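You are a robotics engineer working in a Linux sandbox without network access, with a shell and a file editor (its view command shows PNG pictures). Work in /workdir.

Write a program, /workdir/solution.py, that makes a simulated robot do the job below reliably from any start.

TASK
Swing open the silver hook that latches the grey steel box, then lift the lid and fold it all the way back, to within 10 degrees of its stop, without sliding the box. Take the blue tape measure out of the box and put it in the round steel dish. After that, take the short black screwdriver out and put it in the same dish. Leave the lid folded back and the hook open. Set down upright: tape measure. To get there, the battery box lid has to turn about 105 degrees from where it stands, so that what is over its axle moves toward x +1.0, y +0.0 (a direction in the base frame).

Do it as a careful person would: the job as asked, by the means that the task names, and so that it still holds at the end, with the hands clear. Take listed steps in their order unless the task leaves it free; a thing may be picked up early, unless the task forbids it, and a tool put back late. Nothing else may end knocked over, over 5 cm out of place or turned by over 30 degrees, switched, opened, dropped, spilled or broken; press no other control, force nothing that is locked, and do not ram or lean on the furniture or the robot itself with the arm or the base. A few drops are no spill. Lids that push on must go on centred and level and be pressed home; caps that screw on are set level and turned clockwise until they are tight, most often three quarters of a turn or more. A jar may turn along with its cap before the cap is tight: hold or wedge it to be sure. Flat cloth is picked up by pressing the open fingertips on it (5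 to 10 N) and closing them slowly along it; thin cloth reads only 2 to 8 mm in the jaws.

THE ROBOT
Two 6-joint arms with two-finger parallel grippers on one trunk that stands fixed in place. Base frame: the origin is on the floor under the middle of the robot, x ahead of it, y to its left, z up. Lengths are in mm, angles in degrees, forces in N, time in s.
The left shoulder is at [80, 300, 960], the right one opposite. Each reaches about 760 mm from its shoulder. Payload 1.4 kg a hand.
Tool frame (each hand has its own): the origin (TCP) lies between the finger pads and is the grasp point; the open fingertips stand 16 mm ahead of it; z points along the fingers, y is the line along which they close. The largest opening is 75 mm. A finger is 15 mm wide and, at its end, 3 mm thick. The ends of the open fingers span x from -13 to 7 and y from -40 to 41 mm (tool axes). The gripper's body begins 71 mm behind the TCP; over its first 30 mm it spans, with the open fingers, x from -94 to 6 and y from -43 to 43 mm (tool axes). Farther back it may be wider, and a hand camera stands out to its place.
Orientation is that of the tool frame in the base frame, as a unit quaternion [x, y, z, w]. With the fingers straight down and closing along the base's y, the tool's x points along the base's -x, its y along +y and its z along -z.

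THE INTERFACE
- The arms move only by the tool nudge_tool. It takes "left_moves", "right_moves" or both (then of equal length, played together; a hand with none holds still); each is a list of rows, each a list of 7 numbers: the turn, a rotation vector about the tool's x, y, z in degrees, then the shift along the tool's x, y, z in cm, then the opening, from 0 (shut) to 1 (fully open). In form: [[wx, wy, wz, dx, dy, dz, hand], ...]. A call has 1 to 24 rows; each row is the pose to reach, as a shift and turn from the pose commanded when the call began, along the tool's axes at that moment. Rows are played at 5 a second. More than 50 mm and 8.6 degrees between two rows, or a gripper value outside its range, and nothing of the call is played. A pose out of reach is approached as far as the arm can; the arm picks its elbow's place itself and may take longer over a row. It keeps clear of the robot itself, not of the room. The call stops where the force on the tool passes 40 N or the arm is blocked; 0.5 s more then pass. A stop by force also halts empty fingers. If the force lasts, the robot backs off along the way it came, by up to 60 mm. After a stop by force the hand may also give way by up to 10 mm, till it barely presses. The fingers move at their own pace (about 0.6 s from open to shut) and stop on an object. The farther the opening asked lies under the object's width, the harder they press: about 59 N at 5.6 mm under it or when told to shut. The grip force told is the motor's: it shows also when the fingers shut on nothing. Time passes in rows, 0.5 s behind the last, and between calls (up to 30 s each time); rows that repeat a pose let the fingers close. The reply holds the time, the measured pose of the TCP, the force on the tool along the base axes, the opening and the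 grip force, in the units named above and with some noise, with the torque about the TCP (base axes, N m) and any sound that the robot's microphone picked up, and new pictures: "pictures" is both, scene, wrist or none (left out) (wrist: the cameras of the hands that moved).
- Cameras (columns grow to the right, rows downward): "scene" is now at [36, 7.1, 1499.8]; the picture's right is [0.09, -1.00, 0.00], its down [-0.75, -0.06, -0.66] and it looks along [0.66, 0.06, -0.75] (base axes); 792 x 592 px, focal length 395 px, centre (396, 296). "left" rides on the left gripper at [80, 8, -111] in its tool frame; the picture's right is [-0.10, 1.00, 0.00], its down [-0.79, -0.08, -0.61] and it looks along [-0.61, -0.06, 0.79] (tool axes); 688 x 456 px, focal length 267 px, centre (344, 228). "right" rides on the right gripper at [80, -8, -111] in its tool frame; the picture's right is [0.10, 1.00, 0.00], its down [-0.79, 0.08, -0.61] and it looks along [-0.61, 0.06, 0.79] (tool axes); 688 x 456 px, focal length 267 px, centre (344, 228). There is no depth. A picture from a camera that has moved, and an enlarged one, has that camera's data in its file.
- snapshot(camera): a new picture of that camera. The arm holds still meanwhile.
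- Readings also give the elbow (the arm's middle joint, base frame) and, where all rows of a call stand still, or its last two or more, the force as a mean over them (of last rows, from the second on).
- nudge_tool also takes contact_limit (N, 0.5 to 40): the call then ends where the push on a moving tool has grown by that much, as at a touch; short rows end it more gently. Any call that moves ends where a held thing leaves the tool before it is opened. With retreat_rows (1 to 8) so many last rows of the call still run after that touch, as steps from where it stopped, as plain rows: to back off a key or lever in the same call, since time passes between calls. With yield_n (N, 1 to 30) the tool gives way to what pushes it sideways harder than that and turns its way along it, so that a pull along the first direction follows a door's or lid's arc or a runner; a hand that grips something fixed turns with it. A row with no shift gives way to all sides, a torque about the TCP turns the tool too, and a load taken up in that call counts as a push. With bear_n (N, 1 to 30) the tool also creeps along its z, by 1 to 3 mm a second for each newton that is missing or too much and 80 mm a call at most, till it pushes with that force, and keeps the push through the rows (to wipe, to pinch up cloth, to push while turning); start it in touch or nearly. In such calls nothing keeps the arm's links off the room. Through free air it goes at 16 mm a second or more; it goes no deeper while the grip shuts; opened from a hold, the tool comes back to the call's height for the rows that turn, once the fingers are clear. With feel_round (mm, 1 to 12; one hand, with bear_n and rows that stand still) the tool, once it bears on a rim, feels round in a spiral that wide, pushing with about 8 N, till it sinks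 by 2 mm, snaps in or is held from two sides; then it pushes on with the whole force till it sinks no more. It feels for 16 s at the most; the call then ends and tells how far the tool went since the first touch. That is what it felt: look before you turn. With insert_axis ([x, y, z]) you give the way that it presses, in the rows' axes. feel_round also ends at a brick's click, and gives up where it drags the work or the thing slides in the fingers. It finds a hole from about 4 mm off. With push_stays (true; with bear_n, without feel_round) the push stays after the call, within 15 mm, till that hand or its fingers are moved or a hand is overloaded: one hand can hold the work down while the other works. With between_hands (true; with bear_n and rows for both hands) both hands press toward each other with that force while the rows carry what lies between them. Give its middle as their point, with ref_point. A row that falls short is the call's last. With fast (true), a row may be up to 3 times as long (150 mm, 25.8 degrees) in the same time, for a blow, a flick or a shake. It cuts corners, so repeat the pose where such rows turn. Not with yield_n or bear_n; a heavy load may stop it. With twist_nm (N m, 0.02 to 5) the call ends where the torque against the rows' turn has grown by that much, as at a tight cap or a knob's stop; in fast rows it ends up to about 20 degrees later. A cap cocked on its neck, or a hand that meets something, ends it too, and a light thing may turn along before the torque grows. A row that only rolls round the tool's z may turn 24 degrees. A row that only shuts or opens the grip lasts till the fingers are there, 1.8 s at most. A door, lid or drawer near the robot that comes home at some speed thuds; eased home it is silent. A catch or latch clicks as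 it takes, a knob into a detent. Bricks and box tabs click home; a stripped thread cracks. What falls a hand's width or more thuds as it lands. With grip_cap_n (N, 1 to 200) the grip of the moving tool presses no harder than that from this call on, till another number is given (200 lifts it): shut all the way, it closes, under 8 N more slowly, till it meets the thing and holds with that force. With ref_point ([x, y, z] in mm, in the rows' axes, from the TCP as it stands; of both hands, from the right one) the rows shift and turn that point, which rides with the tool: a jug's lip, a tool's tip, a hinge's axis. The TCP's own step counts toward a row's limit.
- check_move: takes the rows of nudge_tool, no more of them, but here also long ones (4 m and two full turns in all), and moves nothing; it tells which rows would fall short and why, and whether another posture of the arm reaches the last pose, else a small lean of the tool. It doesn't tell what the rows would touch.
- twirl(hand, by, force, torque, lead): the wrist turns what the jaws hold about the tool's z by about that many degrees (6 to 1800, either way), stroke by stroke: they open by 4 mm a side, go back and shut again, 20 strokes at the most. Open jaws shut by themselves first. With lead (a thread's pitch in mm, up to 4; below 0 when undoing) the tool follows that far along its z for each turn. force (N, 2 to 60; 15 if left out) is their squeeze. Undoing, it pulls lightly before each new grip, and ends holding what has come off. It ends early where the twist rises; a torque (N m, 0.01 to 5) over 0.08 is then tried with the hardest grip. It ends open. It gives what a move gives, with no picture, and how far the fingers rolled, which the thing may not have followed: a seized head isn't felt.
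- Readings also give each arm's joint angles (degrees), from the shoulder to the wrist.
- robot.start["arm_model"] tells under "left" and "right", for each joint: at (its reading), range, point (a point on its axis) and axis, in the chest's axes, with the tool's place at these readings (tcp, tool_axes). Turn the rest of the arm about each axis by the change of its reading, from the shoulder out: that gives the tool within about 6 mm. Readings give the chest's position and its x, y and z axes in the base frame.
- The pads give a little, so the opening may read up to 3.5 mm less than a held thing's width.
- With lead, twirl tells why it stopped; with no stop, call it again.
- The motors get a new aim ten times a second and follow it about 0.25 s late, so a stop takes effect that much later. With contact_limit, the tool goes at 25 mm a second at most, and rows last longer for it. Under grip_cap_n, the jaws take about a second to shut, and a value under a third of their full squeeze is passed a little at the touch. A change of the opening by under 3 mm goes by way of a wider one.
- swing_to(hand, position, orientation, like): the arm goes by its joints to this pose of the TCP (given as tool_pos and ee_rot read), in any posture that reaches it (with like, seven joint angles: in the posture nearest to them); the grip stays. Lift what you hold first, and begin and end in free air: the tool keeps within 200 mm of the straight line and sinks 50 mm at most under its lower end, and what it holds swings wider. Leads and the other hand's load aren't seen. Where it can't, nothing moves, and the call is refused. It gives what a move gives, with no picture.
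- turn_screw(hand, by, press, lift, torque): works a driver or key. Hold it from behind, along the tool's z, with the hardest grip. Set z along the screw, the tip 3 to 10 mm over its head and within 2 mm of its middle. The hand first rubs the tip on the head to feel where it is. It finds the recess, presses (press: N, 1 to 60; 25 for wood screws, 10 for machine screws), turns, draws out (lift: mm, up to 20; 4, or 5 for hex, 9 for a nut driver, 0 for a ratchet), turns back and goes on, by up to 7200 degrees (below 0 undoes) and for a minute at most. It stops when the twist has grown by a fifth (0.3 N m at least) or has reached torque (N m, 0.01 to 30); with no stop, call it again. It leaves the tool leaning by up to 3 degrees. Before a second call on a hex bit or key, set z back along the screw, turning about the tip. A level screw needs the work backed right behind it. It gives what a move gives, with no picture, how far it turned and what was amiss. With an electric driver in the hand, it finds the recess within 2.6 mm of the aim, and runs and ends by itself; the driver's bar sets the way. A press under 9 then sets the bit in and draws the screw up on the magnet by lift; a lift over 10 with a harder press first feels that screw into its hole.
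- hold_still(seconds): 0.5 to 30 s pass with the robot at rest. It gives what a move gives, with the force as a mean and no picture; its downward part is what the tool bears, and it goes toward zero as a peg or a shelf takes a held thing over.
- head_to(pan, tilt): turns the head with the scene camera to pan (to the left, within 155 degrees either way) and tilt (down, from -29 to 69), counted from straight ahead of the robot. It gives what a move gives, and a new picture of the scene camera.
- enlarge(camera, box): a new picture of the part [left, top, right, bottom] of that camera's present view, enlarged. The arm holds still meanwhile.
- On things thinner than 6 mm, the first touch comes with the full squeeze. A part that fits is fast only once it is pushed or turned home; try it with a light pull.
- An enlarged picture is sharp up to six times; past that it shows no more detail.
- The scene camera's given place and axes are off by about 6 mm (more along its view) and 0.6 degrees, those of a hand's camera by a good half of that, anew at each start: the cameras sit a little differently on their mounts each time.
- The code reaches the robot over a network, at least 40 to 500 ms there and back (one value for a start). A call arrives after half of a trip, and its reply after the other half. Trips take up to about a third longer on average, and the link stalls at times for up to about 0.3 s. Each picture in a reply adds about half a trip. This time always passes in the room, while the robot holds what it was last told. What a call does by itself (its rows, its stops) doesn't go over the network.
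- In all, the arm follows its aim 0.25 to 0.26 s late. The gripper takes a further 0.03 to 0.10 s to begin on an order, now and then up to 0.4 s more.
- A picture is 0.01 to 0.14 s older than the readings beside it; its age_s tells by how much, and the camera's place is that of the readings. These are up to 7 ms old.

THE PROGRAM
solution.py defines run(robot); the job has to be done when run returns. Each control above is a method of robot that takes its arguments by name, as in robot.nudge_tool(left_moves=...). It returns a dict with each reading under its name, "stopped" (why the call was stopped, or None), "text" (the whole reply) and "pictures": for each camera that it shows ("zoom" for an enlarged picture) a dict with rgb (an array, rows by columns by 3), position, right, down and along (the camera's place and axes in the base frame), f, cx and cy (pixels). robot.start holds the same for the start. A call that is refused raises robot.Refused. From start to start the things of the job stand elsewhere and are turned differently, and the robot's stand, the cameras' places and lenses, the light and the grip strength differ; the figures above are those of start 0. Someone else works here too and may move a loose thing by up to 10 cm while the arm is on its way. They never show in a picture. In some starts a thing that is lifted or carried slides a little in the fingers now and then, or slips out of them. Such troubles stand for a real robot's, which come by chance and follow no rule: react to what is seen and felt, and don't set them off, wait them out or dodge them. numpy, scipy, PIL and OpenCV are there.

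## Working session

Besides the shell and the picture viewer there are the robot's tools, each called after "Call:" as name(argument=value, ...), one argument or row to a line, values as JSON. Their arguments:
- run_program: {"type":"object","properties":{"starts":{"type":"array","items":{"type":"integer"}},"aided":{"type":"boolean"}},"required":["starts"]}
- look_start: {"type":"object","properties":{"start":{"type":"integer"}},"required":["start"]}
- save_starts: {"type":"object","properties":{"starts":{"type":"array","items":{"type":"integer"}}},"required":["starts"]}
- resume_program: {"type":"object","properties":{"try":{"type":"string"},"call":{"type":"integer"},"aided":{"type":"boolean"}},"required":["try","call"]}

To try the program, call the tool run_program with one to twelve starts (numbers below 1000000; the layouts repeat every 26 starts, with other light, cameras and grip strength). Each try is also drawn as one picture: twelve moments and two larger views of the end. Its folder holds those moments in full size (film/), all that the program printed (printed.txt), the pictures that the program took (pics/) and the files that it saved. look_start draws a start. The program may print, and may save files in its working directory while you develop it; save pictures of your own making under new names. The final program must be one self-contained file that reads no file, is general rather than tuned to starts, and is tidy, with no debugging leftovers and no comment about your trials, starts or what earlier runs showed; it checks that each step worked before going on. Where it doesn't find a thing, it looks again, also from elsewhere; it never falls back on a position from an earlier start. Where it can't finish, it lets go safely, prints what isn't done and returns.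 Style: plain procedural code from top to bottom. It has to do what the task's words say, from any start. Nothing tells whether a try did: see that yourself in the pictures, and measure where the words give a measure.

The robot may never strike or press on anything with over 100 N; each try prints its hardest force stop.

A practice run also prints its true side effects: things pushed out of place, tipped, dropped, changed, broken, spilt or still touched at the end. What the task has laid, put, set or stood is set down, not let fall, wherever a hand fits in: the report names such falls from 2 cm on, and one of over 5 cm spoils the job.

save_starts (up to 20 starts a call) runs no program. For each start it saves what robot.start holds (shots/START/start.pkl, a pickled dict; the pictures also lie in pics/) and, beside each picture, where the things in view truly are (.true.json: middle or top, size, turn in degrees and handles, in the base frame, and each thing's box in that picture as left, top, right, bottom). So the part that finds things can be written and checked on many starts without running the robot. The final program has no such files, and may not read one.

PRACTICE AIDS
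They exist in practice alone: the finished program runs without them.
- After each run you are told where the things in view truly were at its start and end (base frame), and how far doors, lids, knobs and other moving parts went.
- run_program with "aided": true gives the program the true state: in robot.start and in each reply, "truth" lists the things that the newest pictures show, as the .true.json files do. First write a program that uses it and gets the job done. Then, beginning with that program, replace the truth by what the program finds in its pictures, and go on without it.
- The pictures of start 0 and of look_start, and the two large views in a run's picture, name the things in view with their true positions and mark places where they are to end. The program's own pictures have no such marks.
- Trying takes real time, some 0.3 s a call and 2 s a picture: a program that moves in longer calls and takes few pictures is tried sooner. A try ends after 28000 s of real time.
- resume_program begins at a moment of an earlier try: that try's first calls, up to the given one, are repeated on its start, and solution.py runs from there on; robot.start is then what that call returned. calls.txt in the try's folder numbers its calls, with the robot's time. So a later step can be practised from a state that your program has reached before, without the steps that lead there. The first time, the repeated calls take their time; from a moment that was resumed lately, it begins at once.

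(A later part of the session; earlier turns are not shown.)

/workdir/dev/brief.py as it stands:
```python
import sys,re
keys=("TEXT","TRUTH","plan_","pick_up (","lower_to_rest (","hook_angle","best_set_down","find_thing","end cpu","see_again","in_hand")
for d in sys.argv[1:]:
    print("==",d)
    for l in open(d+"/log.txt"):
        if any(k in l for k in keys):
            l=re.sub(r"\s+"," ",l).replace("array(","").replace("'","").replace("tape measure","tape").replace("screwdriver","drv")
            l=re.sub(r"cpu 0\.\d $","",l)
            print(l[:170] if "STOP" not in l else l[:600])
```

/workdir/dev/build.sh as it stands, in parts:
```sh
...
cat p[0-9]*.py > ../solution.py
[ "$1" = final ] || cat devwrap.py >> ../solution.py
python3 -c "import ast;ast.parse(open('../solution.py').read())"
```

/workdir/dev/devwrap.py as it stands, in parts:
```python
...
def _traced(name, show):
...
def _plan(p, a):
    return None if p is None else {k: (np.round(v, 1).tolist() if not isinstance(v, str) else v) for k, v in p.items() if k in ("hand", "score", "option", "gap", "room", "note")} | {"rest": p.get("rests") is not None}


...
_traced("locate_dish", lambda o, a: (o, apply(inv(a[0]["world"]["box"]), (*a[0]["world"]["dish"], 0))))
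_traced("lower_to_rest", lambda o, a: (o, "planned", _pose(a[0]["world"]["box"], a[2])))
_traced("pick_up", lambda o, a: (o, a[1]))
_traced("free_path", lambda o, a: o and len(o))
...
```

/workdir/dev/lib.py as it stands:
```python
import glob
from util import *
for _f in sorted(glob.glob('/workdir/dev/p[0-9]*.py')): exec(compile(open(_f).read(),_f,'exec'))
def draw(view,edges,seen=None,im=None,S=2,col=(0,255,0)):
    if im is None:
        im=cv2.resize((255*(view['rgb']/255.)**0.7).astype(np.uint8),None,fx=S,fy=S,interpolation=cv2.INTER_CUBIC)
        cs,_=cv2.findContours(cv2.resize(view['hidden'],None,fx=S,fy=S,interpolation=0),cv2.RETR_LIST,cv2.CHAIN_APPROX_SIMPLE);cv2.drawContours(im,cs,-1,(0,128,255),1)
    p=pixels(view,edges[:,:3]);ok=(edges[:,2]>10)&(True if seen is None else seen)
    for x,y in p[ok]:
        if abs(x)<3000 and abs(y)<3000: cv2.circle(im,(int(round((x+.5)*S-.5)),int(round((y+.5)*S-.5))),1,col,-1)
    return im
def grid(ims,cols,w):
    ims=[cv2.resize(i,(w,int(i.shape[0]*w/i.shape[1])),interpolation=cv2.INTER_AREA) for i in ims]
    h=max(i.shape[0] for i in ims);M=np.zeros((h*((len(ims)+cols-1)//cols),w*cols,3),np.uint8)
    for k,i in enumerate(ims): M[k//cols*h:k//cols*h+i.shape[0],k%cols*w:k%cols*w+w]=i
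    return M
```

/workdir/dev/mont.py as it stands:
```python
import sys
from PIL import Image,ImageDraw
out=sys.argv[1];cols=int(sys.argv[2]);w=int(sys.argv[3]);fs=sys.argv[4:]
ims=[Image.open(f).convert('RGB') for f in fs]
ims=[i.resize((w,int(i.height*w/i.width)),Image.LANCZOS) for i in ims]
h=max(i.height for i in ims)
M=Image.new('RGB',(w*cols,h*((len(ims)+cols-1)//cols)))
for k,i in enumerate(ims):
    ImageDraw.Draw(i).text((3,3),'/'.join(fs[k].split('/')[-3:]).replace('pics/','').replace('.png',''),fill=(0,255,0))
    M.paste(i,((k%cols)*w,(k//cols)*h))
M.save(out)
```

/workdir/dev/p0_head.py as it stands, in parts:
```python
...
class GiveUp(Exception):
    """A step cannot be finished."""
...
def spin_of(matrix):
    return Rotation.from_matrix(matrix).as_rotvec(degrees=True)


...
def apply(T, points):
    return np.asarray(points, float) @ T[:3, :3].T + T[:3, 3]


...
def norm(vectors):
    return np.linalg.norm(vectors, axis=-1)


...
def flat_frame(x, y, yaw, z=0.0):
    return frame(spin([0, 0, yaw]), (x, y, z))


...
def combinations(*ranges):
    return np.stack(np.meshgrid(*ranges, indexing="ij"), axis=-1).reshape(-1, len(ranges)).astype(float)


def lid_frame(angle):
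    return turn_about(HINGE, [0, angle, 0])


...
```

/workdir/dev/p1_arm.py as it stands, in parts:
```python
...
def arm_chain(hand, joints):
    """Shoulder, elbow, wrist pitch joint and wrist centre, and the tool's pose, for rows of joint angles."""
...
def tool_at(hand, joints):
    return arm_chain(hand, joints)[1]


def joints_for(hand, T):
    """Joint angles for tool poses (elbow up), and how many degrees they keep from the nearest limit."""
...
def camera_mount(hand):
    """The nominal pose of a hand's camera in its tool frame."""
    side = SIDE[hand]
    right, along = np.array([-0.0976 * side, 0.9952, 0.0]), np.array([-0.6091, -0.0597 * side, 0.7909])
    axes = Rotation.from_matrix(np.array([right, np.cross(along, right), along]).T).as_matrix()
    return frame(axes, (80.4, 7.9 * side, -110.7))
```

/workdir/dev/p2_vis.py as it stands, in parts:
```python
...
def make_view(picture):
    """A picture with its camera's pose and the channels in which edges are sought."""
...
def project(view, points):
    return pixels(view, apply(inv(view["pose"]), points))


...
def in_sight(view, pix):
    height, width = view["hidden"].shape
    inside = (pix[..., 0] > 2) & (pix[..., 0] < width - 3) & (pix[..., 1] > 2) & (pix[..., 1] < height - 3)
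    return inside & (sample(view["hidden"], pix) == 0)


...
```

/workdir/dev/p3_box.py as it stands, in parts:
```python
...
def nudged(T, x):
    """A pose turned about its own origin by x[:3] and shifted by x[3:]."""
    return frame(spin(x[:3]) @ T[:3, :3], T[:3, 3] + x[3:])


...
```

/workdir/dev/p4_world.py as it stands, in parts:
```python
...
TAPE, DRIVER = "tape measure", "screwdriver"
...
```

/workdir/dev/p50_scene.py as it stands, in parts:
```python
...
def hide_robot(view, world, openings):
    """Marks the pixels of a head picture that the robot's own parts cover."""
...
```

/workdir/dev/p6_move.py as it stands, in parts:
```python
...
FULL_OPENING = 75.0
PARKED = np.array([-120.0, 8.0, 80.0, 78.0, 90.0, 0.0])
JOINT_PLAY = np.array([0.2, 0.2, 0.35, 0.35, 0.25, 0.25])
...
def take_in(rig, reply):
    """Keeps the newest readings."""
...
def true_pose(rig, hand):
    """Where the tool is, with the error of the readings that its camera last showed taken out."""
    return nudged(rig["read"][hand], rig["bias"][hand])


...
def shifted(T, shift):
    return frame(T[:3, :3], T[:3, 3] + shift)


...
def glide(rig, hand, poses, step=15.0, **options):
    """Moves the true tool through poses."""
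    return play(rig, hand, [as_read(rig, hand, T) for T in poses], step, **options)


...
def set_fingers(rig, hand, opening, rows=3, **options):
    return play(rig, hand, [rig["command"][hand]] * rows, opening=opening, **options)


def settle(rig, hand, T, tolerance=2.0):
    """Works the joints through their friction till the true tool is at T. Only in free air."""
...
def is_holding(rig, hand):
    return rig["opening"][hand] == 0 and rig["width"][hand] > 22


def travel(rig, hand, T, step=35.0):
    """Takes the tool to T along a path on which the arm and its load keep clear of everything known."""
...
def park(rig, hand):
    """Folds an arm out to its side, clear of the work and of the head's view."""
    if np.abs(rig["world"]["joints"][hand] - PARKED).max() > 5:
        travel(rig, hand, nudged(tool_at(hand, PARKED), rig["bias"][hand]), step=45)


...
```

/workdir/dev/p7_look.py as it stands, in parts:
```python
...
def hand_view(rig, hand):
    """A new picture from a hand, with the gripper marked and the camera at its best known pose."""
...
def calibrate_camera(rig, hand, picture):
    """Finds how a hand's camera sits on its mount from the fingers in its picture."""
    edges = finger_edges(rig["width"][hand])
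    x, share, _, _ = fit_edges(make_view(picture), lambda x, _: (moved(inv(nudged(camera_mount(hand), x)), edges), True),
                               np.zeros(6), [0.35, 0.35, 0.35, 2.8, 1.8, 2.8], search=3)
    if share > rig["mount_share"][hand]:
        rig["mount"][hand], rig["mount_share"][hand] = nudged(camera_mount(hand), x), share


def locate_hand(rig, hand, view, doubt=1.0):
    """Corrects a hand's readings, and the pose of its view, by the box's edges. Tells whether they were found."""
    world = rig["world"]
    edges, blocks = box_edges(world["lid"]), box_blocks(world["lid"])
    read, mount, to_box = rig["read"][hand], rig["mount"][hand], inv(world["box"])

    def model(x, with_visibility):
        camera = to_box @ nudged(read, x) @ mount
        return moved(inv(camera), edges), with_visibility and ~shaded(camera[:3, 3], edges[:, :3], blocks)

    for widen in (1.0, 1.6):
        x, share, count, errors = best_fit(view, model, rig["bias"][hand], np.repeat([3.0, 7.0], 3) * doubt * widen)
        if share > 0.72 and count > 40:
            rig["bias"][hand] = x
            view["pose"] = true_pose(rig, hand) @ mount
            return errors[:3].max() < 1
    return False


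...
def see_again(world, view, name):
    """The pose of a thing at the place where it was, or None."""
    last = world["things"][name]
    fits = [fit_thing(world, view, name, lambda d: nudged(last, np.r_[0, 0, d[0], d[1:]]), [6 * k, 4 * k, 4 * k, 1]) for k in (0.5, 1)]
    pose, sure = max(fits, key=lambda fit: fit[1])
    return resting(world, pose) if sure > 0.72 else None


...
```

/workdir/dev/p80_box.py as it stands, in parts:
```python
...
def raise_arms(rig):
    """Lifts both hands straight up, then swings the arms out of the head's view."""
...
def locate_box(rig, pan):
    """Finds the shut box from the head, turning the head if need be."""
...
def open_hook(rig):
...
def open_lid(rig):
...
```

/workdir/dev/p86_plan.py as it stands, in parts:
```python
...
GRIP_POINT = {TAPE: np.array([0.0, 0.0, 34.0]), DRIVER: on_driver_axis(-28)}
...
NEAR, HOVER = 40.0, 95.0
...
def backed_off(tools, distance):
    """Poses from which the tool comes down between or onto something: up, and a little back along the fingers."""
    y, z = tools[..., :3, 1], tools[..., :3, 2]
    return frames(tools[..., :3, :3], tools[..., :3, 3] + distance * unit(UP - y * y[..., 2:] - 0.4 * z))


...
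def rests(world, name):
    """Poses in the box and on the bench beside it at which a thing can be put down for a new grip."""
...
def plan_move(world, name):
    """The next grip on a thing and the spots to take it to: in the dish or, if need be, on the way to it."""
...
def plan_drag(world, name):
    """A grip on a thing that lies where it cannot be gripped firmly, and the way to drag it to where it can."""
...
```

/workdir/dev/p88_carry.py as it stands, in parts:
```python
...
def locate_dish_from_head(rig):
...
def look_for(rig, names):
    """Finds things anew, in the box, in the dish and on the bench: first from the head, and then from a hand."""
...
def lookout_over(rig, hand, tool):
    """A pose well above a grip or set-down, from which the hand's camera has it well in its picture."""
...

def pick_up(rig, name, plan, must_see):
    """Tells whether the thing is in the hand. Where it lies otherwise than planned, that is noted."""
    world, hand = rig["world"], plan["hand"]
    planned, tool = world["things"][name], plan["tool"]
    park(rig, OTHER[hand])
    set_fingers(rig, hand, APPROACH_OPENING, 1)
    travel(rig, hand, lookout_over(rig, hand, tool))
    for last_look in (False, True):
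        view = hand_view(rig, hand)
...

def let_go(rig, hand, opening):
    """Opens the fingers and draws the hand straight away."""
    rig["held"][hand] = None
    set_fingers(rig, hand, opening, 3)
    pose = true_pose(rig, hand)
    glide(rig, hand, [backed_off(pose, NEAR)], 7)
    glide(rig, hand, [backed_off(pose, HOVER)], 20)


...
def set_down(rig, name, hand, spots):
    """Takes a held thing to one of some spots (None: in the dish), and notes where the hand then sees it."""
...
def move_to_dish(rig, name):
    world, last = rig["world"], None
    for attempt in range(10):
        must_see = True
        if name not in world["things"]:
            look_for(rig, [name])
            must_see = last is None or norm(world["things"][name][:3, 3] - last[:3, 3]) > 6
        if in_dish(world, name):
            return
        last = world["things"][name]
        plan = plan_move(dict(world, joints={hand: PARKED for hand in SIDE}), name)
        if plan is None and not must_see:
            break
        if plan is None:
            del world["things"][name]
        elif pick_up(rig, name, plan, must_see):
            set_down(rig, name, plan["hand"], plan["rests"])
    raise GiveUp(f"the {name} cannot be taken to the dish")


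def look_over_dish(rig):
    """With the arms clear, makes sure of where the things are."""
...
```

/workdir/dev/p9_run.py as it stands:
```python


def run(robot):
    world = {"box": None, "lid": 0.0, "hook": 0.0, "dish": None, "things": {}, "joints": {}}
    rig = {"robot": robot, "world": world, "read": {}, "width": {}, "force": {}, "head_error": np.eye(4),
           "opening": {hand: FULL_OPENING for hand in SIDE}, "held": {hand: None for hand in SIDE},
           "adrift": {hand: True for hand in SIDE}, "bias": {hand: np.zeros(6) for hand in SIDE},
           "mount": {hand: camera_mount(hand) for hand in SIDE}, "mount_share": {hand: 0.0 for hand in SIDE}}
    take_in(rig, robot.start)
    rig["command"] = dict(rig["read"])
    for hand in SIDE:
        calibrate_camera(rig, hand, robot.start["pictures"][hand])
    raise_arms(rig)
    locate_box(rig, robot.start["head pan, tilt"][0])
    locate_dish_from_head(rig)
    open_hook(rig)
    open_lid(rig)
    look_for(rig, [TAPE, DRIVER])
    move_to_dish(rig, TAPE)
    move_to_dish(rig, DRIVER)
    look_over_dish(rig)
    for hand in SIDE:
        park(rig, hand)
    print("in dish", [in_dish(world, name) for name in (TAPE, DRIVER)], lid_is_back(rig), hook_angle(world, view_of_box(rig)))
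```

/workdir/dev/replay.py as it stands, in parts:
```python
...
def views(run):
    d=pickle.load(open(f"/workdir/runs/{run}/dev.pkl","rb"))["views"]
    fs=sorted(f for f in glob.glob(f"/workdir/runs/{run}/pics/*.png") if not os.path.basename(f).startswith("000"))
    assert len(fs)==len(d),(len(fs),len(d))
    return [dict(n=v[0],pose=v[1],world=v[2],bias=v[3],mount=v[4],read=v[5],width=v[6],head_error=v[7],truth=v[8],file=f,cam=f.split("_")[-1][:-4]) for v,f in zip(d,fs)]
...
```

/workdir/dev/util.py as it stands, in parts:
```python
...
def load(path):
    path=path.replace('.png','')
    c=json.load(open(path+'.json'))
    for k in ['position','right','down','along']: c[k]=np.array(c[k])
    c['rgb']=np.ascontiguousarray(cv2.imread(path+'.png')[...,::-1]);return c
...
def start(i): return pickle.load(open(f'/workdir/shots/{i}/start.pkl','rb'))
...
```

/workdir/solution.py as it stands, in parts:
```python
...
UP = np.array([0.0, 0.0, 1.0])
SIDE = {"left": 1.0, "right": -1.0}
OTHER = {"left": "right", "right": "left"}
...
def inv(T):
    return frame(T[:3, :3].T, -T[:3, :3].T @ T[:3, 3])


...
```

View /workdir/pics/l20.png

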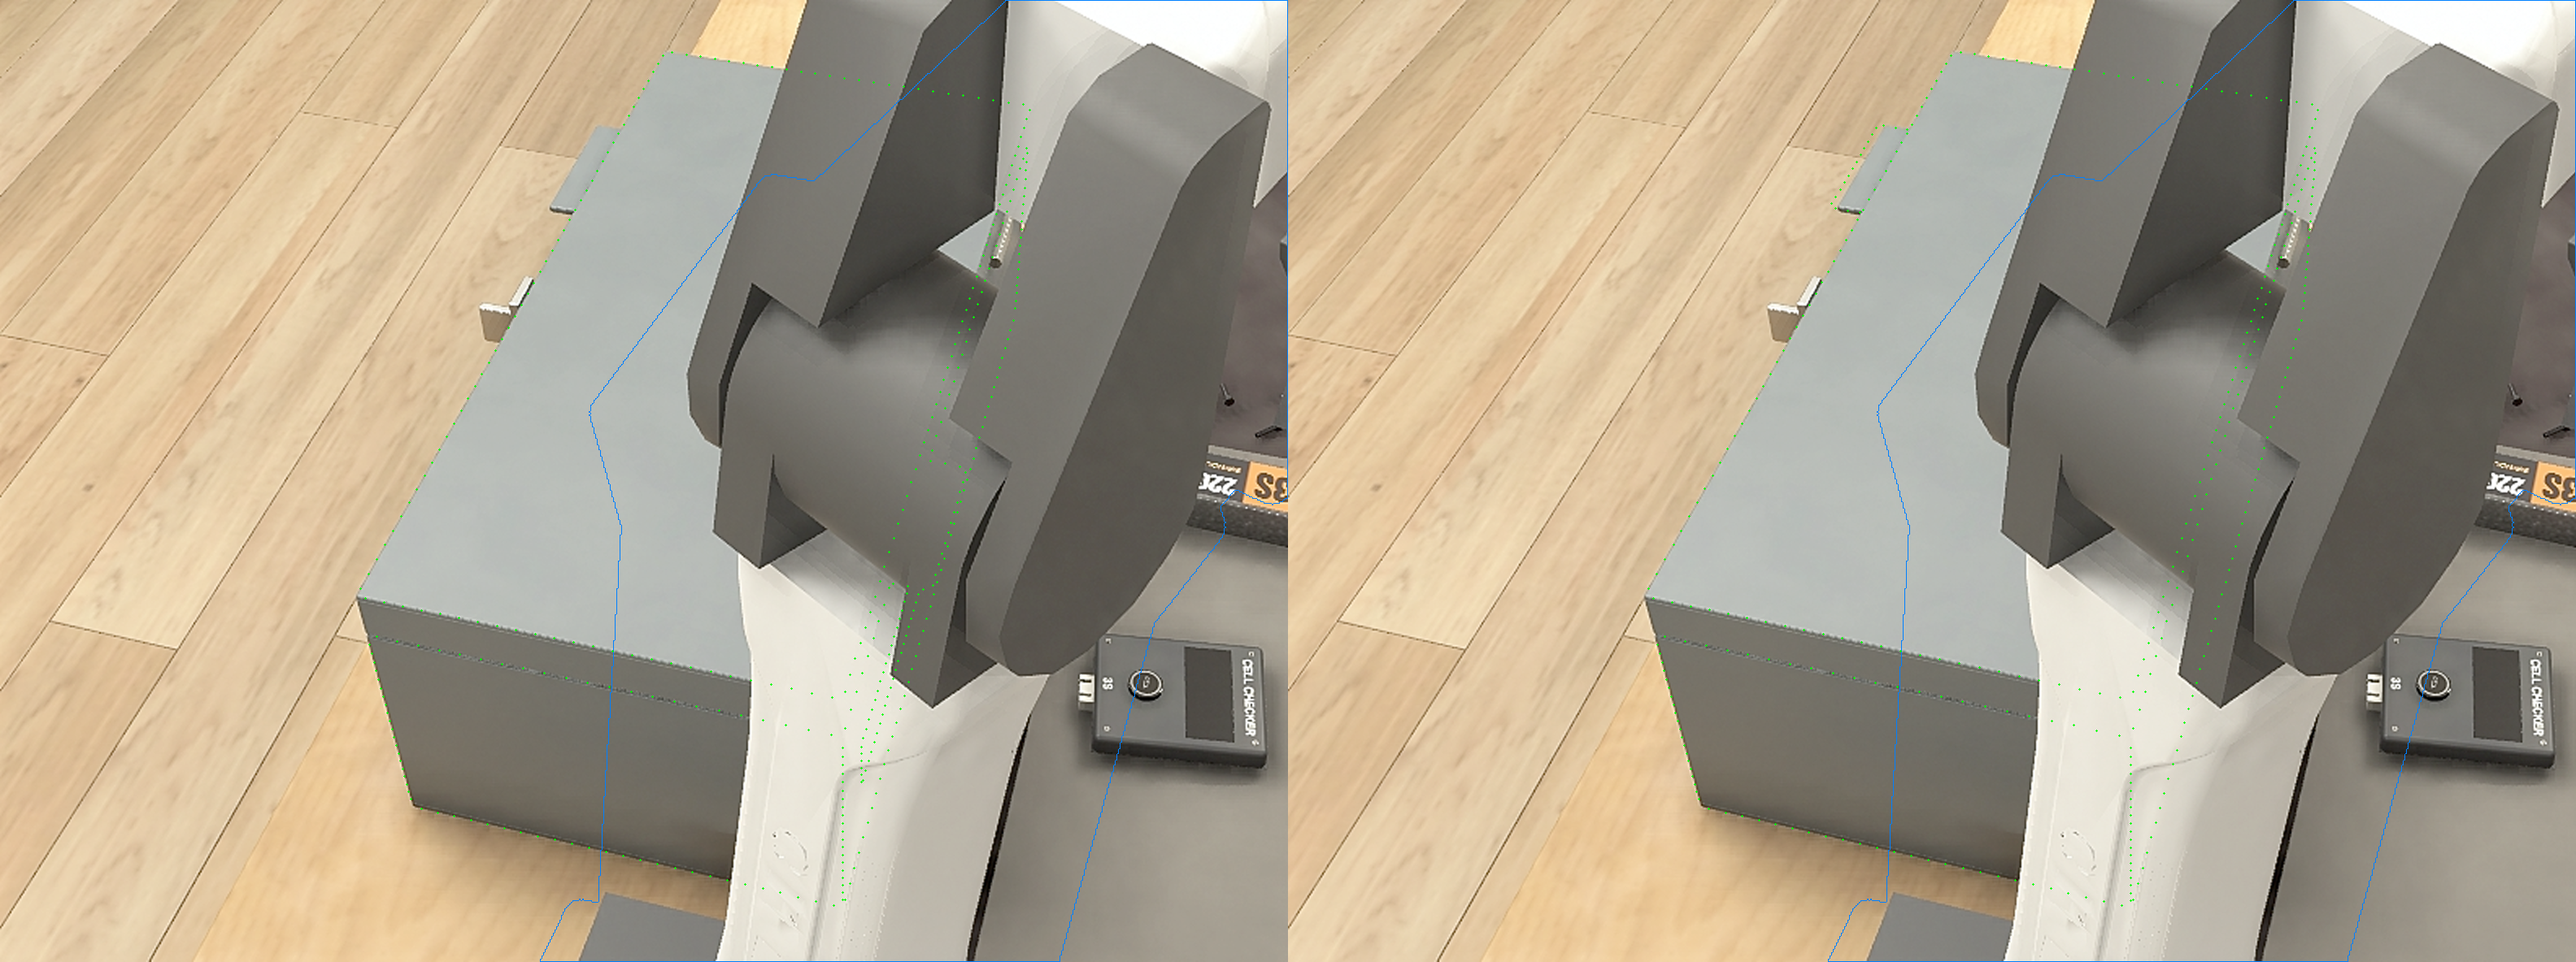

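```bash
cd /workdir/runs/012_start46/pics; python /workdir/dev/mont.py /workdir/pics/l20b.png 3 520 000_scene.png 010_scene.png 014_scene.png 015_scene.png 016_scene.png ../film/$(ls ../film | head -1)
```

```text
(no output)
```

View /workdir/pics/l20b.png

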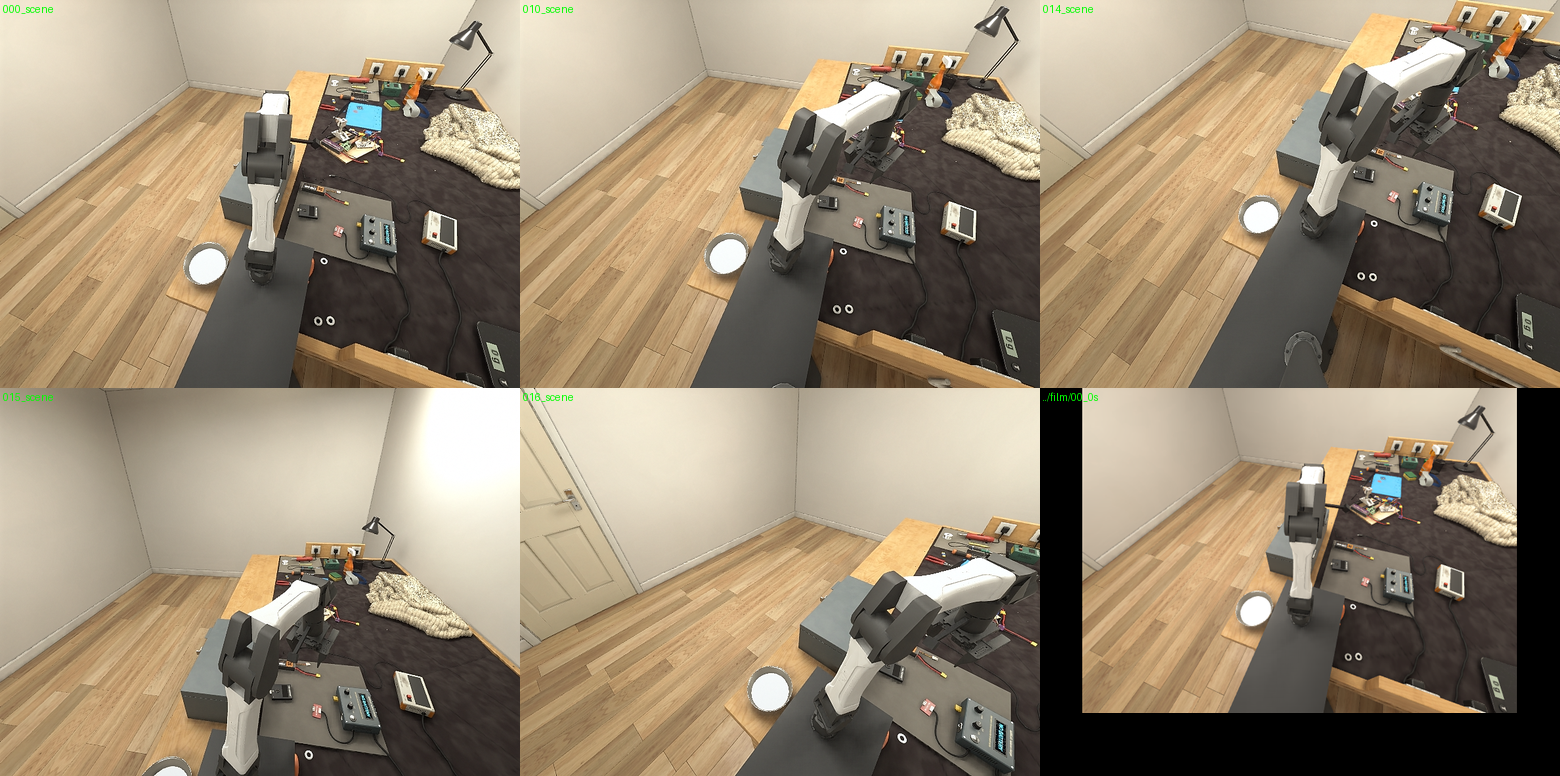

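```bash
cd /workdir/dev; python - <<'EOF'
from replay import *
V=views("012_start46");v=[x for x in V if x["cam"]=="scene"][1]
B=flat_frame(190,-700,180)
pts=apply(B,combinations(np.linspace(-100,100,11),np.linspace(-195,195,21),(908,)));fl=pts-(0,0,130)
lid=apply(B@lid_frame(105),combinations(np.linspace(-100,100,11),np.linspace(-195,195,21),(908,)))
for q in ([-120,8,80,78,90,0],[-143,25,50,82,90,0],[-143,32,45,82,90,0],[-140,40,40,80,90,0]):
    w=make_view(load(v["file"]));w["pose"]=v["pose"]
    hide_robot(w,dict(v["world"],joints={h:np.array(q,float) for h in SIDE}),v["width"])
    T=tool_at("right",q);print(q,T[:3,3].round(),joints_for("right",T)[1].round(),[in_sight(w,project(w,p)).mean().round(2) for p in (pts,fl,lid)],arm_chain("right",q)[0][1:3].round().tolist())
EOF
```

```text
[-120, 8, 80, 78, 90, 0] [ -97. -573. 1046.] 10.0 [np.float64(0.46), np.float64(0.25), np.float64(0.0)] [[32.0, -349.0, 1221.0], [-90.0, -559.0, 1290.0]]
[-143, 25, 50, 82, 90, 0] [-264. -544. 1082.] 5.0 [np.float64(1.0), np.float64(0.94), np.float64(0.65)] [[-45.0, -379.0, 1199.0], [-222.0, -512.0, 1321.0]]
[-143, 32, 45, 82, 90, 0] [-284. -559. 1057.] 5.0 [np.float64(1.0), np.float64(0.99), np.float64(0.99)] [[-68.0, -396.0, 1184.0], [-248.0, -532.0, 1297.0]]
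[-140, 40, 40, 80, 90, 0] [-293. -597. 1023.] 8.0 [np.float64(1.0), np.float64(0.99), np.float64(1.0)] [[-85.0, -422.0, 1162.0], [-262.0, -570.0, 1264.0]]
```

```bash
cd /workdir/dev; python - <<'EOF'
def sub(fn, a, b, n=1):
    s=open(fn).read(); assert s.count(a)>=1,(fn,a); open(fn,"w").write(s.replace(a,b) if n==0 else s.replace(a,b,n))
def cut(fn,a,b,new):
    s=open(fn).read(); i=s.index(a); j=s.index(b,i) if b else len(s); open(fn,"w").write(s[:i]+new+s[j:])
sub("p6_move.py","[-120.0, 8.0, 80.0, 78.0, 90.0, 0.0]","[-140.0, 36.0, 38.0, 80.0, 90.0, 0.0]")
cut("p88_carry.py","def pick_up(","def let_go(",'''def take_hold(rig, name, plan, must_see):
    """Closes the fingers on a thing and tells whether they hold it. Where it lies otherwise than planned, that is noted."""
    world, hand = rig["world"], plan["hand"]
    planned, tool = world["things"][name], plan["tool"]
    park(rig, OTHER[hand])
    set_fingers(rig, hand, plan["opening"], 1)
    travel(rig, hand, lookout_over(rig, hand, tool))
    for last_look in (False, True):
        view = hand_view(rig, hand)
        locate_hand(rig, hand, view, 0.5 if last_look else 1.0)
        pose = see_again(world, view, name)
        if pose is None and must_see:
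            if last_look:
                glide(rig, hand, [backed_off(tool, HOVER)])
            del world["things"][name]
            return False
        pose = world["things"][name] = world["things"][name] if pose is None else pose
        change = inv(planned) @ pose
        if norm(change[:2, 3]) > 9 or norm(spin_of(change[:3, :3])) > 12:
            return False
        tool = shifted(plan["tool"], apply(pose, GRIP_POINT[name]) - apply(planned, GRIP_POINT[name]))
        if not last_look:
            travel(rig, hand, backed_off(tool, NEAR), 20)
        settle(rig, hand, backed_off(tool, NEAR), 4.0)
    glide(rig, hand, [backed_off(tool, 9)], 10)
    if norm(true_pose(rig, hand)[:3, 3] - backed_off(tool, 9)[:3, 3]) < 14:
        settle(rig, hand, tool)
        set_fingers(rig, hand, 0, 2)
    del world["things"][name]
    if not is_holding(rig, hand):
        let_go(rig, hand, plan["opening"])
    return is_holding(rig, hand)


def lift(rig, name, plan):
    """Lifts the thing in the fingers and tells whether it has come along."""
    hand = plan["hand"]
    rig["held"][hand], tool = (name, plan["held"]), true_pose(rig, hand)
    for height, step in ((20, 6), (HOVER, 15)):
        glide(rig, hand, [backed_off(tool, height)], step)
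        if not is_holding(rig, hand):
            let_go(rig, hand, plan["opening"])
            return False
    return True


def drag(rig, plan):
    """Slides the thing in the fingers along what it rests on, and lets go of it."""
    hand = plan["hand"]
    glide(rig, hand, plan["moves"] @ shifted(true_pose(rig, hand), 2 * UP), 6)
    let_go(rig, hand, plan["opening"])


''')
cut("p88_carry.py","        plan = plan_move(dict(world","    raise GiveUp(f\"the {name} cannot be taken",'''        idle = dict(world, joints={hand: PARKED for hand in SIDE})
        plan = plan_move(idle, name) or plan_drag(idle, name)
        if plan is None and not must_see:
            break
        if plan is None:
            del world["things"][name]
        elif take_hold(rig, name, plan, must_see):
            if "moves" in plan:
                drag(rig, plan)
            elif lift(rig, name, plan):
                set_down(rig, name, plan["hand"], plan["rests"])
''')
open("p9_run.py","w").write('''

# ---------------------------------------------------------------- the job

def new_rig(robot):
    """All that the program knows about the robot and the room."""
    world = {"box": None, "lid": 0.0, "hook": 0.0, "dish": None, "things": {}, "joints": {}}
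    rig = {"robot": robot, "world": world, "read": {}, "width": {}, "force": {}, "head_error": np.eye(4),
           "opening": dict.fromkeys(SIDE, FULL_OPENING), "held": dict.fromkeys(SIDE), "adrift": dict.fromkeys(SIDE, True),
           "bias": dict.fromkeys(SIDE, np.zeros(6)), "mount": {hand: camera_mount(hand) for hand in SIDE}}
    take_in(rig, robot.start)
    rig["command"] = dict(rig["read"])
    return rig


def stand_down(rig):
    """Puts down whatever a hand still holds, and takes the hands away."""
    for hand in SIDE:
        try:
            if rig["held"][hand] and is_holding(rig, hand):
                name = rig["held"][hand][0]
                poses = rests(rig["world"], name)
                set_down(rig, name, hand, (poses, np.zeros(len(poses))))
            if rig["world"]["box"] is not None:
                park(rig, hand)
        except (GiveUp, rig["robot"].Refused) as reason:
            print(f"The {hand} hand stays where it is: {reason}.")


def run(robot):
    rig = new_rig(robot)
    world = rig["world"]
    to_do = ["open the hook", "fold back the lid", "put the tape measure in the dish", "put the screwdriver in the dish"]
    try:
        for hand in SIDE:
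            calibrate_camera(rig, hand, robot.start["pictures"][hand])
        raise_arms(rig)
        locate_box(rig, robot.start["head pan, tilt"][0])
        locate_dish_from_head(rig)
        open_hook(rig)
        to_do.pop(0)
        open_lid(rig)
        to_do.pop(0)
        look_for(rig, [TAPE, DRIVER])
        move_to_dish(rig, TAPE)
        to_do.pop(0)
        move_to_dish(rig, DRIVER)
        to_do[0] = "make sure that both things are in the dish"
        look_over_dish(rig)
        for name in (TAPE, DRIVER):
            move_to_dish(rig, name)
        to_do.pop(0)
    except (GiveUp, robot.Refused) as reason:
        print(f"Stopped: {reason}. Not done: {'; '.join(to_do)}.")
    stand_down(rig)
    if not to_do:
        print("Done: hook open, lid folded back, tape measure and screwdriver in the dish.")
''')
cut("p7_look.py",'    if share > rig["mount_share"]',"def locate_hand",'''    if share > 0.4:
        rig["mount"][hand] = nudged(camera_mount(hand), x)


''')
sub("devwrap.py",'_traced("pick_up", lambda o, a: (o, a[1]))','_traced("take_hold", lambda o, a: (o, a[1]))\n_traced("lift", lambda o, a: (o, a[1]))')
sub("devwrap.py",'("hand", "score", "option", "gap", "room", "note")','("hand", "score", "option", "opening")')
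sub("devwrap.py",'lambda o, a: (o, "planned"','lambda o, a: (round(float(o),1), "planned"')
sub("brief.py",'"pick_up (",','"take_hold (False","lift (False",')
sub("brief.py",'"plan_",','"plan_move","plan_drag",')
EOF
grep -h "calibrate_camera" ../runs/012*/log.txt | cut -c1-120; ./build.sh
```

```text
[0 0s]   fit calibrate_camera [-0.2 -0.1  0.1  4.3  0.6 -3.6] share 0.99 n 78 se [0.2 0.3 0.3 0.5 0.8 0.8]
[0 0s]   fit calibrate_camera [ 0.   0.   0.1  1.5 -1.  -1. ] share 0.99 n 78 se [0.2 0.3 0.3 0.5 0.8 0.7]
[0 0s]   fit calibrate_camera [ 0.1 -0.2  0.  -0.6 -1.2 -4.7] share 1.00 n 78 se [0.2 0.3 0.3 0.5 0.8 0.9]
[0 0s]   fit calibrate_camera [ 0.2  0.1  0.1  2.1 -1.9  2. ] share 1.00 n 78 se [0.2 0.3 0.3 0.5 0.8 0.7]
[0 0s]   fit calibrate_camera [-0.1 -0.1  0.3  3.7 -1.8 -6.2] share 1.00 n 78 se [0.2 0.3 0.3 0.5 0.8 0.8]
[0 0s]   fit calibrate_camera [-0.3  0.  -0.1  6.4  2.3 -2.8] share 0.99 n 78 se [0.2 0.3 0.3 0.5 0.8 0.8]
[0 0s]   fit calibrate_camera [ 0.  -0.  -0.1  1.7  0.6  3.5] share 1.00 n 78 se [0.2 0.3 0.3 0.5 0.8 0.7]
[0 0s]   fit calibrate_camera [-0.2 -0.   0.1 -0.1 -0.4  0.3] share 1.00 n 78 se [0.2 0.3 0.3 0.5 0.8 0.7]
```

Call:
run_program(
  starts=[29,39,46,47,43],
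  aided=true,
)

```text
start 29: the program ran to its end; ended at 386 s after 169 calls; force stops 0; side effects: none; picture: runs/013_start29/film.png
truly, at the start (base frame, mm): battery box hook middle [501.0, -7.0, 880.0], turned to 0.0 degrees (shut 0.0, open 70.0); battery box lid middle [608.0, 1.0, 904.0], turned to -0.0 degrees (shut 0.0, open 105.0); steel parts dish middle [591.0, -447.0, 781.0], turned -160.0 degrees; sanding block middle [580.0, 350.0, 775.0], turned -90.0 degrees; steel battery box middle [610.0, 0.0, 821.0], turned -90.0 degrees; marker pen middle [768.0, -340.0, 769.0], turned -87.0 degrees; 4 mm hex key middle [780.0, 185.0, 762.0], turned -70.0 degrees; grey propeller middle [822.0, -350.0, 765.0], turned -84.0 degrees
truly, at the end (base frame, mm): battery box hook middle [501.0, -26.0, 857.0], turned to 70.0 degrees (shut 0.0, open 70.0); battery box lid middle [758.0, 1.0, 980.0], turned to 105.0 degrees (shut 0.0, open 105.0); tape measure middle [600.0, -481.0, 807.0], turned -164.0 degrees; dish top [591.0, -447.0, 774.0], turned -160.0 degrees; stubby screwdriver middle [576.0, -425.0, 790.0], turned -153.0 degrees; steel parts dish middle [591.0, -447.0, 781.0], turned -160.0 degrees
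truly, parts that move: battery box hook turns from 0 (shut) to 70 (open) degrees: 0 at the start, 0 to 70 on the way, 70 at the end; battery box lid turns from 0 (shut) to 105 (open) degrees: -0 at the start, -0 to 105 on the way, 105 at the end; cell key slides from 0 (shut) to 2 (open) mm: -0 at the start, -0 to -0 on the way, -0 at the end
Done: hook open, lid folded back, tape measure and screwdriver in the dish.

start 39: the program ran to its end; ended at 283 s after 147 calls; force stops 0; side effects: none; picture: runs/013_start39/film.png
truly, at the start (base frame, mm): battery box hook middle [401.0, -7.0, 880.0], turned to 0.0 degrees (shut 0.0, open 70.0); battery box lid middle [508.0, 1.0, 904.0], turned to -0.0 degrees (shut 0.0, open 105.0); dish top [443.0, -365.0, 774.0], turned 55.0 degrees; steel parts dish middle [443.0, -365.0, 781.0], turned 55.0 degrees; sanding block middle [480.0, 350.0, 775.0], turned -90.0 degrees; marker pen middle [668.0, -340.0, 769.0], turned -87.0 degrees; steel battery box middle [510.0, 0.0, 821.0], turned -90.0 degrees; 4 mm hex key middle [680.0, 185.0, 762.0], turned -70.0 degrees; grey propeller middle [722.0, -350.0, 765.0], turned -84.0 degrees; orange propeller middle [782.0, -345.0, 765.0], turned -94.0 degrees; big battery middle [780.0, 420.0, 781.0], turned 148.0 degrees; small battery middle [735.0, 70.0, 778.0], turned 178.0 degrees; cell checker middle [732.0, -60.0, 773.0], turned -82.0 degrees; spinner nut middle [752.0, 561.0, 874.0], turned -134.0 degrees; black propeller middle [761.0, 553.0, 874.0], turned -134.0 degrees; logger's USB plug middle [807.0, 201.0, 764.0], turned 96.0 degrees
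truly, at the end (base frame, mm): battery box hook middle [401.0, -26.0, 857.0], turned to 70.0 degrees (shut 0.0, open 70.0); battery box lid middle [658.0, 1.0, 980.0], turned to 105.0 degrees (shut 0.0, open 105.0); tape measure middle [469.0, -343.0, 807.0], turned 135.0 degrees; dish top [443.0, -365.0, 774.0], turned 56.0 degrees; stubby screwdriver middle [434.0, -355.0, 790.0], turned 96.0 degrees; steel parts dish middle [443.0, -365.0, 781.0], turned 56.0 degrees
truly, parts that move: battery box hook turns from 0 (shut) to 70 (open) degrees: 0 at the start, 0 to 70 on the way, 70 at the end; battery box lid turns from 0 (shut) to 105 (open) degrees: -0 at the start, -0 to 105 on the way, 105 at the end; cell key slides from 0 (shut) to 2 (open) mm: -0 at the start, -0 to -0 on the way, -0 at the end
Done: hook open, lid folded back, tape measure and screwdriver in the dish.

start 46: the program ran to its end; ended at 228 s after 93 calls; force stops 0; side effects: none; picture: runs/013_start46/film.png
truly, at the start (base frame, mm): battery box hook middle [299.0, -693.0, 880.0], turned to 0.0 degrees (shut 0.0, open 70.0); battery box lid middle [192.0, -701.0, 904.0], turned to -0.0 degrees (shut 0.0, open 105.0); dish top [258.0, -299.0, 774.0], turned -68.0 degrees; steel parts dish middle [258.0, -299.0, 781.0], turned -68.0 degrees; steel battery box middle [190.0, -700.0, 821.0], turned 90.0 degrees; cell checker middle [-32.0, -640.0, 773.0], turned 98.0 degrees; small battery middle [-35.0, -770.0, 778.0], turned -2.0 degrees; battery lead middle [-128.0, -744.0, 774.0]; battery lead middle [-129.0, -751.0, 774.0]; 4 mm hex key middle [20.0, -885.0, 762.0], turned 110.0 degrees; charger's balance board middle [-164.0, -585.0, 772.0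], turned 80.0 degrees; fireproof charging slab top [-170.0, -645.0, 766.0], turned 90.0 degrees; small battery's balance plug middle [-146.0, -794.0, 769.0], turned 100.0 degrees; small battery's power plug middle [-184.0, -738.0, 770.0], turned -100.0 degrees; marker pen middle [32.0, -360.0, 769.0], turned 93.0 degrees; washer middle [-128.0, -448.0, 761.0], turned 90.0 degrees
truly, at the end (base frame, mm): battery box hook middle [299.0, -674.0, 857.0], turned to 70.0 degrees (shut 0.0, open 70.0); battery box lid middle [42.0, -701.0, 980.0], turned to 105.0 degrees (shut 0.0, open 105.0); tape measure middle [201.0, -650.0, 797.0], turned 89.0 degrees; stubby screwdriver middle [200.0, -760.0, 780.0], turned 90.0 degrees; steel parts dish middle [258.0, -299.0, 781.0], turned -68.0 degrees; current dial middle [-272.0, -588.0, 818.0], turned to 0.0 degrees (shut 0.0, open 120.0); mode dial middle [-272.0, -642.0, 818.0], turned to 0.0 degrees (shut 0.0, open 90.0); start key middle [-272.0, -548.0, 812.0], slid to -0.0 (shut 0.0, open 2.0); battery charger middle [-293.0, -600.0, 788.0], turned 90.0 degrees; balance board lead middle [-221.0, -525.0, 770.0]; charger's balance board middle [-164.0, -585.0, 772.0], turned 80.0 degrees; fireproof charging slab top [-170.0, -645.0, 766.0], turned 90.0 degrees; logger's switch middle [-496.0, -662.0, 802.0], slid to 0.0 (shut 0.0, open 10.0); small battery's power plug middle [-184.0, -738.0, 770.0], turned -100.0 degrees; battery charger cord middle [-359.0, -377.0, 771.0]; washer middle [-128.0, -448.0, 761.0], turned 90.0 degrees
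truly, parts that move: battery box hook turns from 0 (shut) to 70 (open) degrees: 0 at the start, 0 to 70 on the way, 70 at the end; battery box lid turns from 0 (shut) to 105 (open) degrees: -0 at the start, -0 to 105 on the way, 105 at the end; mode dial turns from 0 (shut) to 90 (open) degrees: 0 at the start, 0 to 0 on the way, 0 at the end; current dial turns from 0 (shut) to 120 (open) degrees: 0 at the start, 0 to 0 on the way, 0 at the end; start key slides from 0 (shut) to 2 (open) mm: -0 at the start, -0 to -0 on the way, -0 at the end; logger's switch slides from 0 (shut) to 10 (open) mm: 0 at the start, 0 to 0 on the way, 0 at the end
Stopped: the dish was not found. Not done: put the tape measure in the dish; put the screwdriver in the dish.

start 47: the program ran to its end; ended at 460 s after 228 calls; force stops 0; side effects: dish was pushed out of place; tape measure is still touched; picture: runs/013_start47/film.png
truly, at the start (base frame, mm): battery box hook middle [430.0, 137.0, 880.0], turned to 0.0 degrees (shut 0.0, open 70.0); battery box lid middle [500.0, 219.0, 904.0], turned to -0.0 degrees (shut 0.0, open 105.0); dish top [744.0, -66.0, 774.0], turned 50.0 degrees; steel parts dish middle [744.0, -66.0, 781.0], turned 50.0 degrees; sanding block middle [233.0, 445.0, 775.0], turned -45.0 degrees; spinner nut middle [277.0, 787.0, 874.0], turned -89.0 degrees; black propeller middle [288.0, 788.0, 874.0], turned -89.0 degrees; motor bell middle [311.0, 788.0, 874.0], turned to 0.0 degrees (shut 0.0, open 360.0); 4 mm hex key middle [491.0, 470.0, 762.0], turned -25.0 degrees; big battery middle [396.0, 707.0, 781.0], turned -167.0 degrees; steel battery box middle [502.0, 219.0, 821.0], turned -45.0 degrees; logger's USB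 plug middle [570.0, 571.0, 764.0], turned 141.0 degrees
truly, at the end (base frame, mm): battery box hook middle [443.0, 124.0, 858.0], turned to 67.4 degrees (shut 0.0, open 70.0); battery box lid middle [606.0, 325.0, 980.0], turned to 105.0 degrees (shut 0.0, open 105.0); tape measure middle [600.0, -73.0, 826.0], turned 75.0 degrees; dish top [624.0, -81.0, 774.0], turned 62.0 degrees; stubby screwdriver middle [453.0, 255.0, 780.0], turned -45.0 degrees; steel parts dish middle [624.0, -81.0, 781.0], turned 62.0 degrees; steel battery box middle [502.0, 219.0, 821.0], turned -45.0 degrees; marker pen middle [854.0, 91.0, 769.0], turned -42.0 degrees; grey propeller middle [899.0, 122.0, 765.0], turned -39.0 degrees; cell checker middle [702.0, 333.0, 773.0], turned -37.0 degrees; orange propeller middle [938.0, 167.0, 765.0], turned -49.0 degrees
truly, parts that move: battery box hook turns from 0 (shut) to 70 (open) degrees: 0 at the start, 0 to 67.4 on the way, 67.4 at the end; battery box lid turns from 0 (shut) to 105 (open) degrees: -0 at the start, -0 to 105 on the way, 105 at the end; motor bell turns from 0 (shut) to 360 (open) degrees: 0 at the start, 0 to 0 on the way, 0 at the end
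Stopped: the tape measure cannot be set down. Not done: put the tape measure in the dish; put the screwdriver in the dish.
The right hand stays where it is: the tape measure cannot be set down.

start 43: the program ran to its end; ended at 447 s after 215 calls; force stops 0; side effects: none; picture: runs/013_start43/film.png
truly, at the start (base frame, mm): battery box hook middle [501.0, 93.0, 880.0], turned to 0.0 degrees (shut 0.0, open 70.0); battery box lid middle [608.0, 101.0, 904.0], turned to -0.0 degrees (shut 0.0, open 105.0); dish top [619.0, -304.0, 774.0], turned -3.0 degrees; steel parts dish middle [619.0, -304.0, 781.0], turned -3.0 degrees; sanding block middle [580.0, 450.0, 775.0], turned -90.0 degrees; steel battery box middle [610.0, 100.0, 821.0], turned -90.0 degrees; marker pen middle [768.0, -240.0, 769.0], turned -87.0 degrees; grey propeller middle [822.0, -250.0, 765.0], turned -84.0 degrees
truly, at the end (base frame, mm): battery box hook middle [501.0, 74.0, 857.0], turned to 70.0 degrees (shut 0.0, open 70.0); battery box lid middle [758.0, 101.0, 980.0], turned to 105.0 degrees (shut 0.0, open 105.0); tape measure middle [637.0, -334.0, 807.0], turned 30.0 degrees; dish top [619.0, -304.0, 774.0], turned -3.0 degrees; stubby screwdriver middle [622.0, -287.0, 790.0], turned 16.0 degrees; steel parts dish middle [619.0, -304.0, 781.0], turned -3.0 degrees
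truly, parts that move: battery box hook turns from 0 (shut) to 70 (open) degrees: 0 at the start, 0 to 70 on the way, 70 at the end; battery box lid turns from 0 (shut) to 105 (open) degrees: -0 at the start, -0 to 105 on the way, 105 at the end; cell key slides from 0 (shut) to 2 (open) mm: -0 at the start, -0 to -0 on the way, -0 at the end; motor bell turns from 0 (shut) to 360 (open) degrees: 0 at the start, 0 to 0 on the way, 0 at the end
Done: hook open, lid folded back, tape measure and screwdriver in the dish.
```

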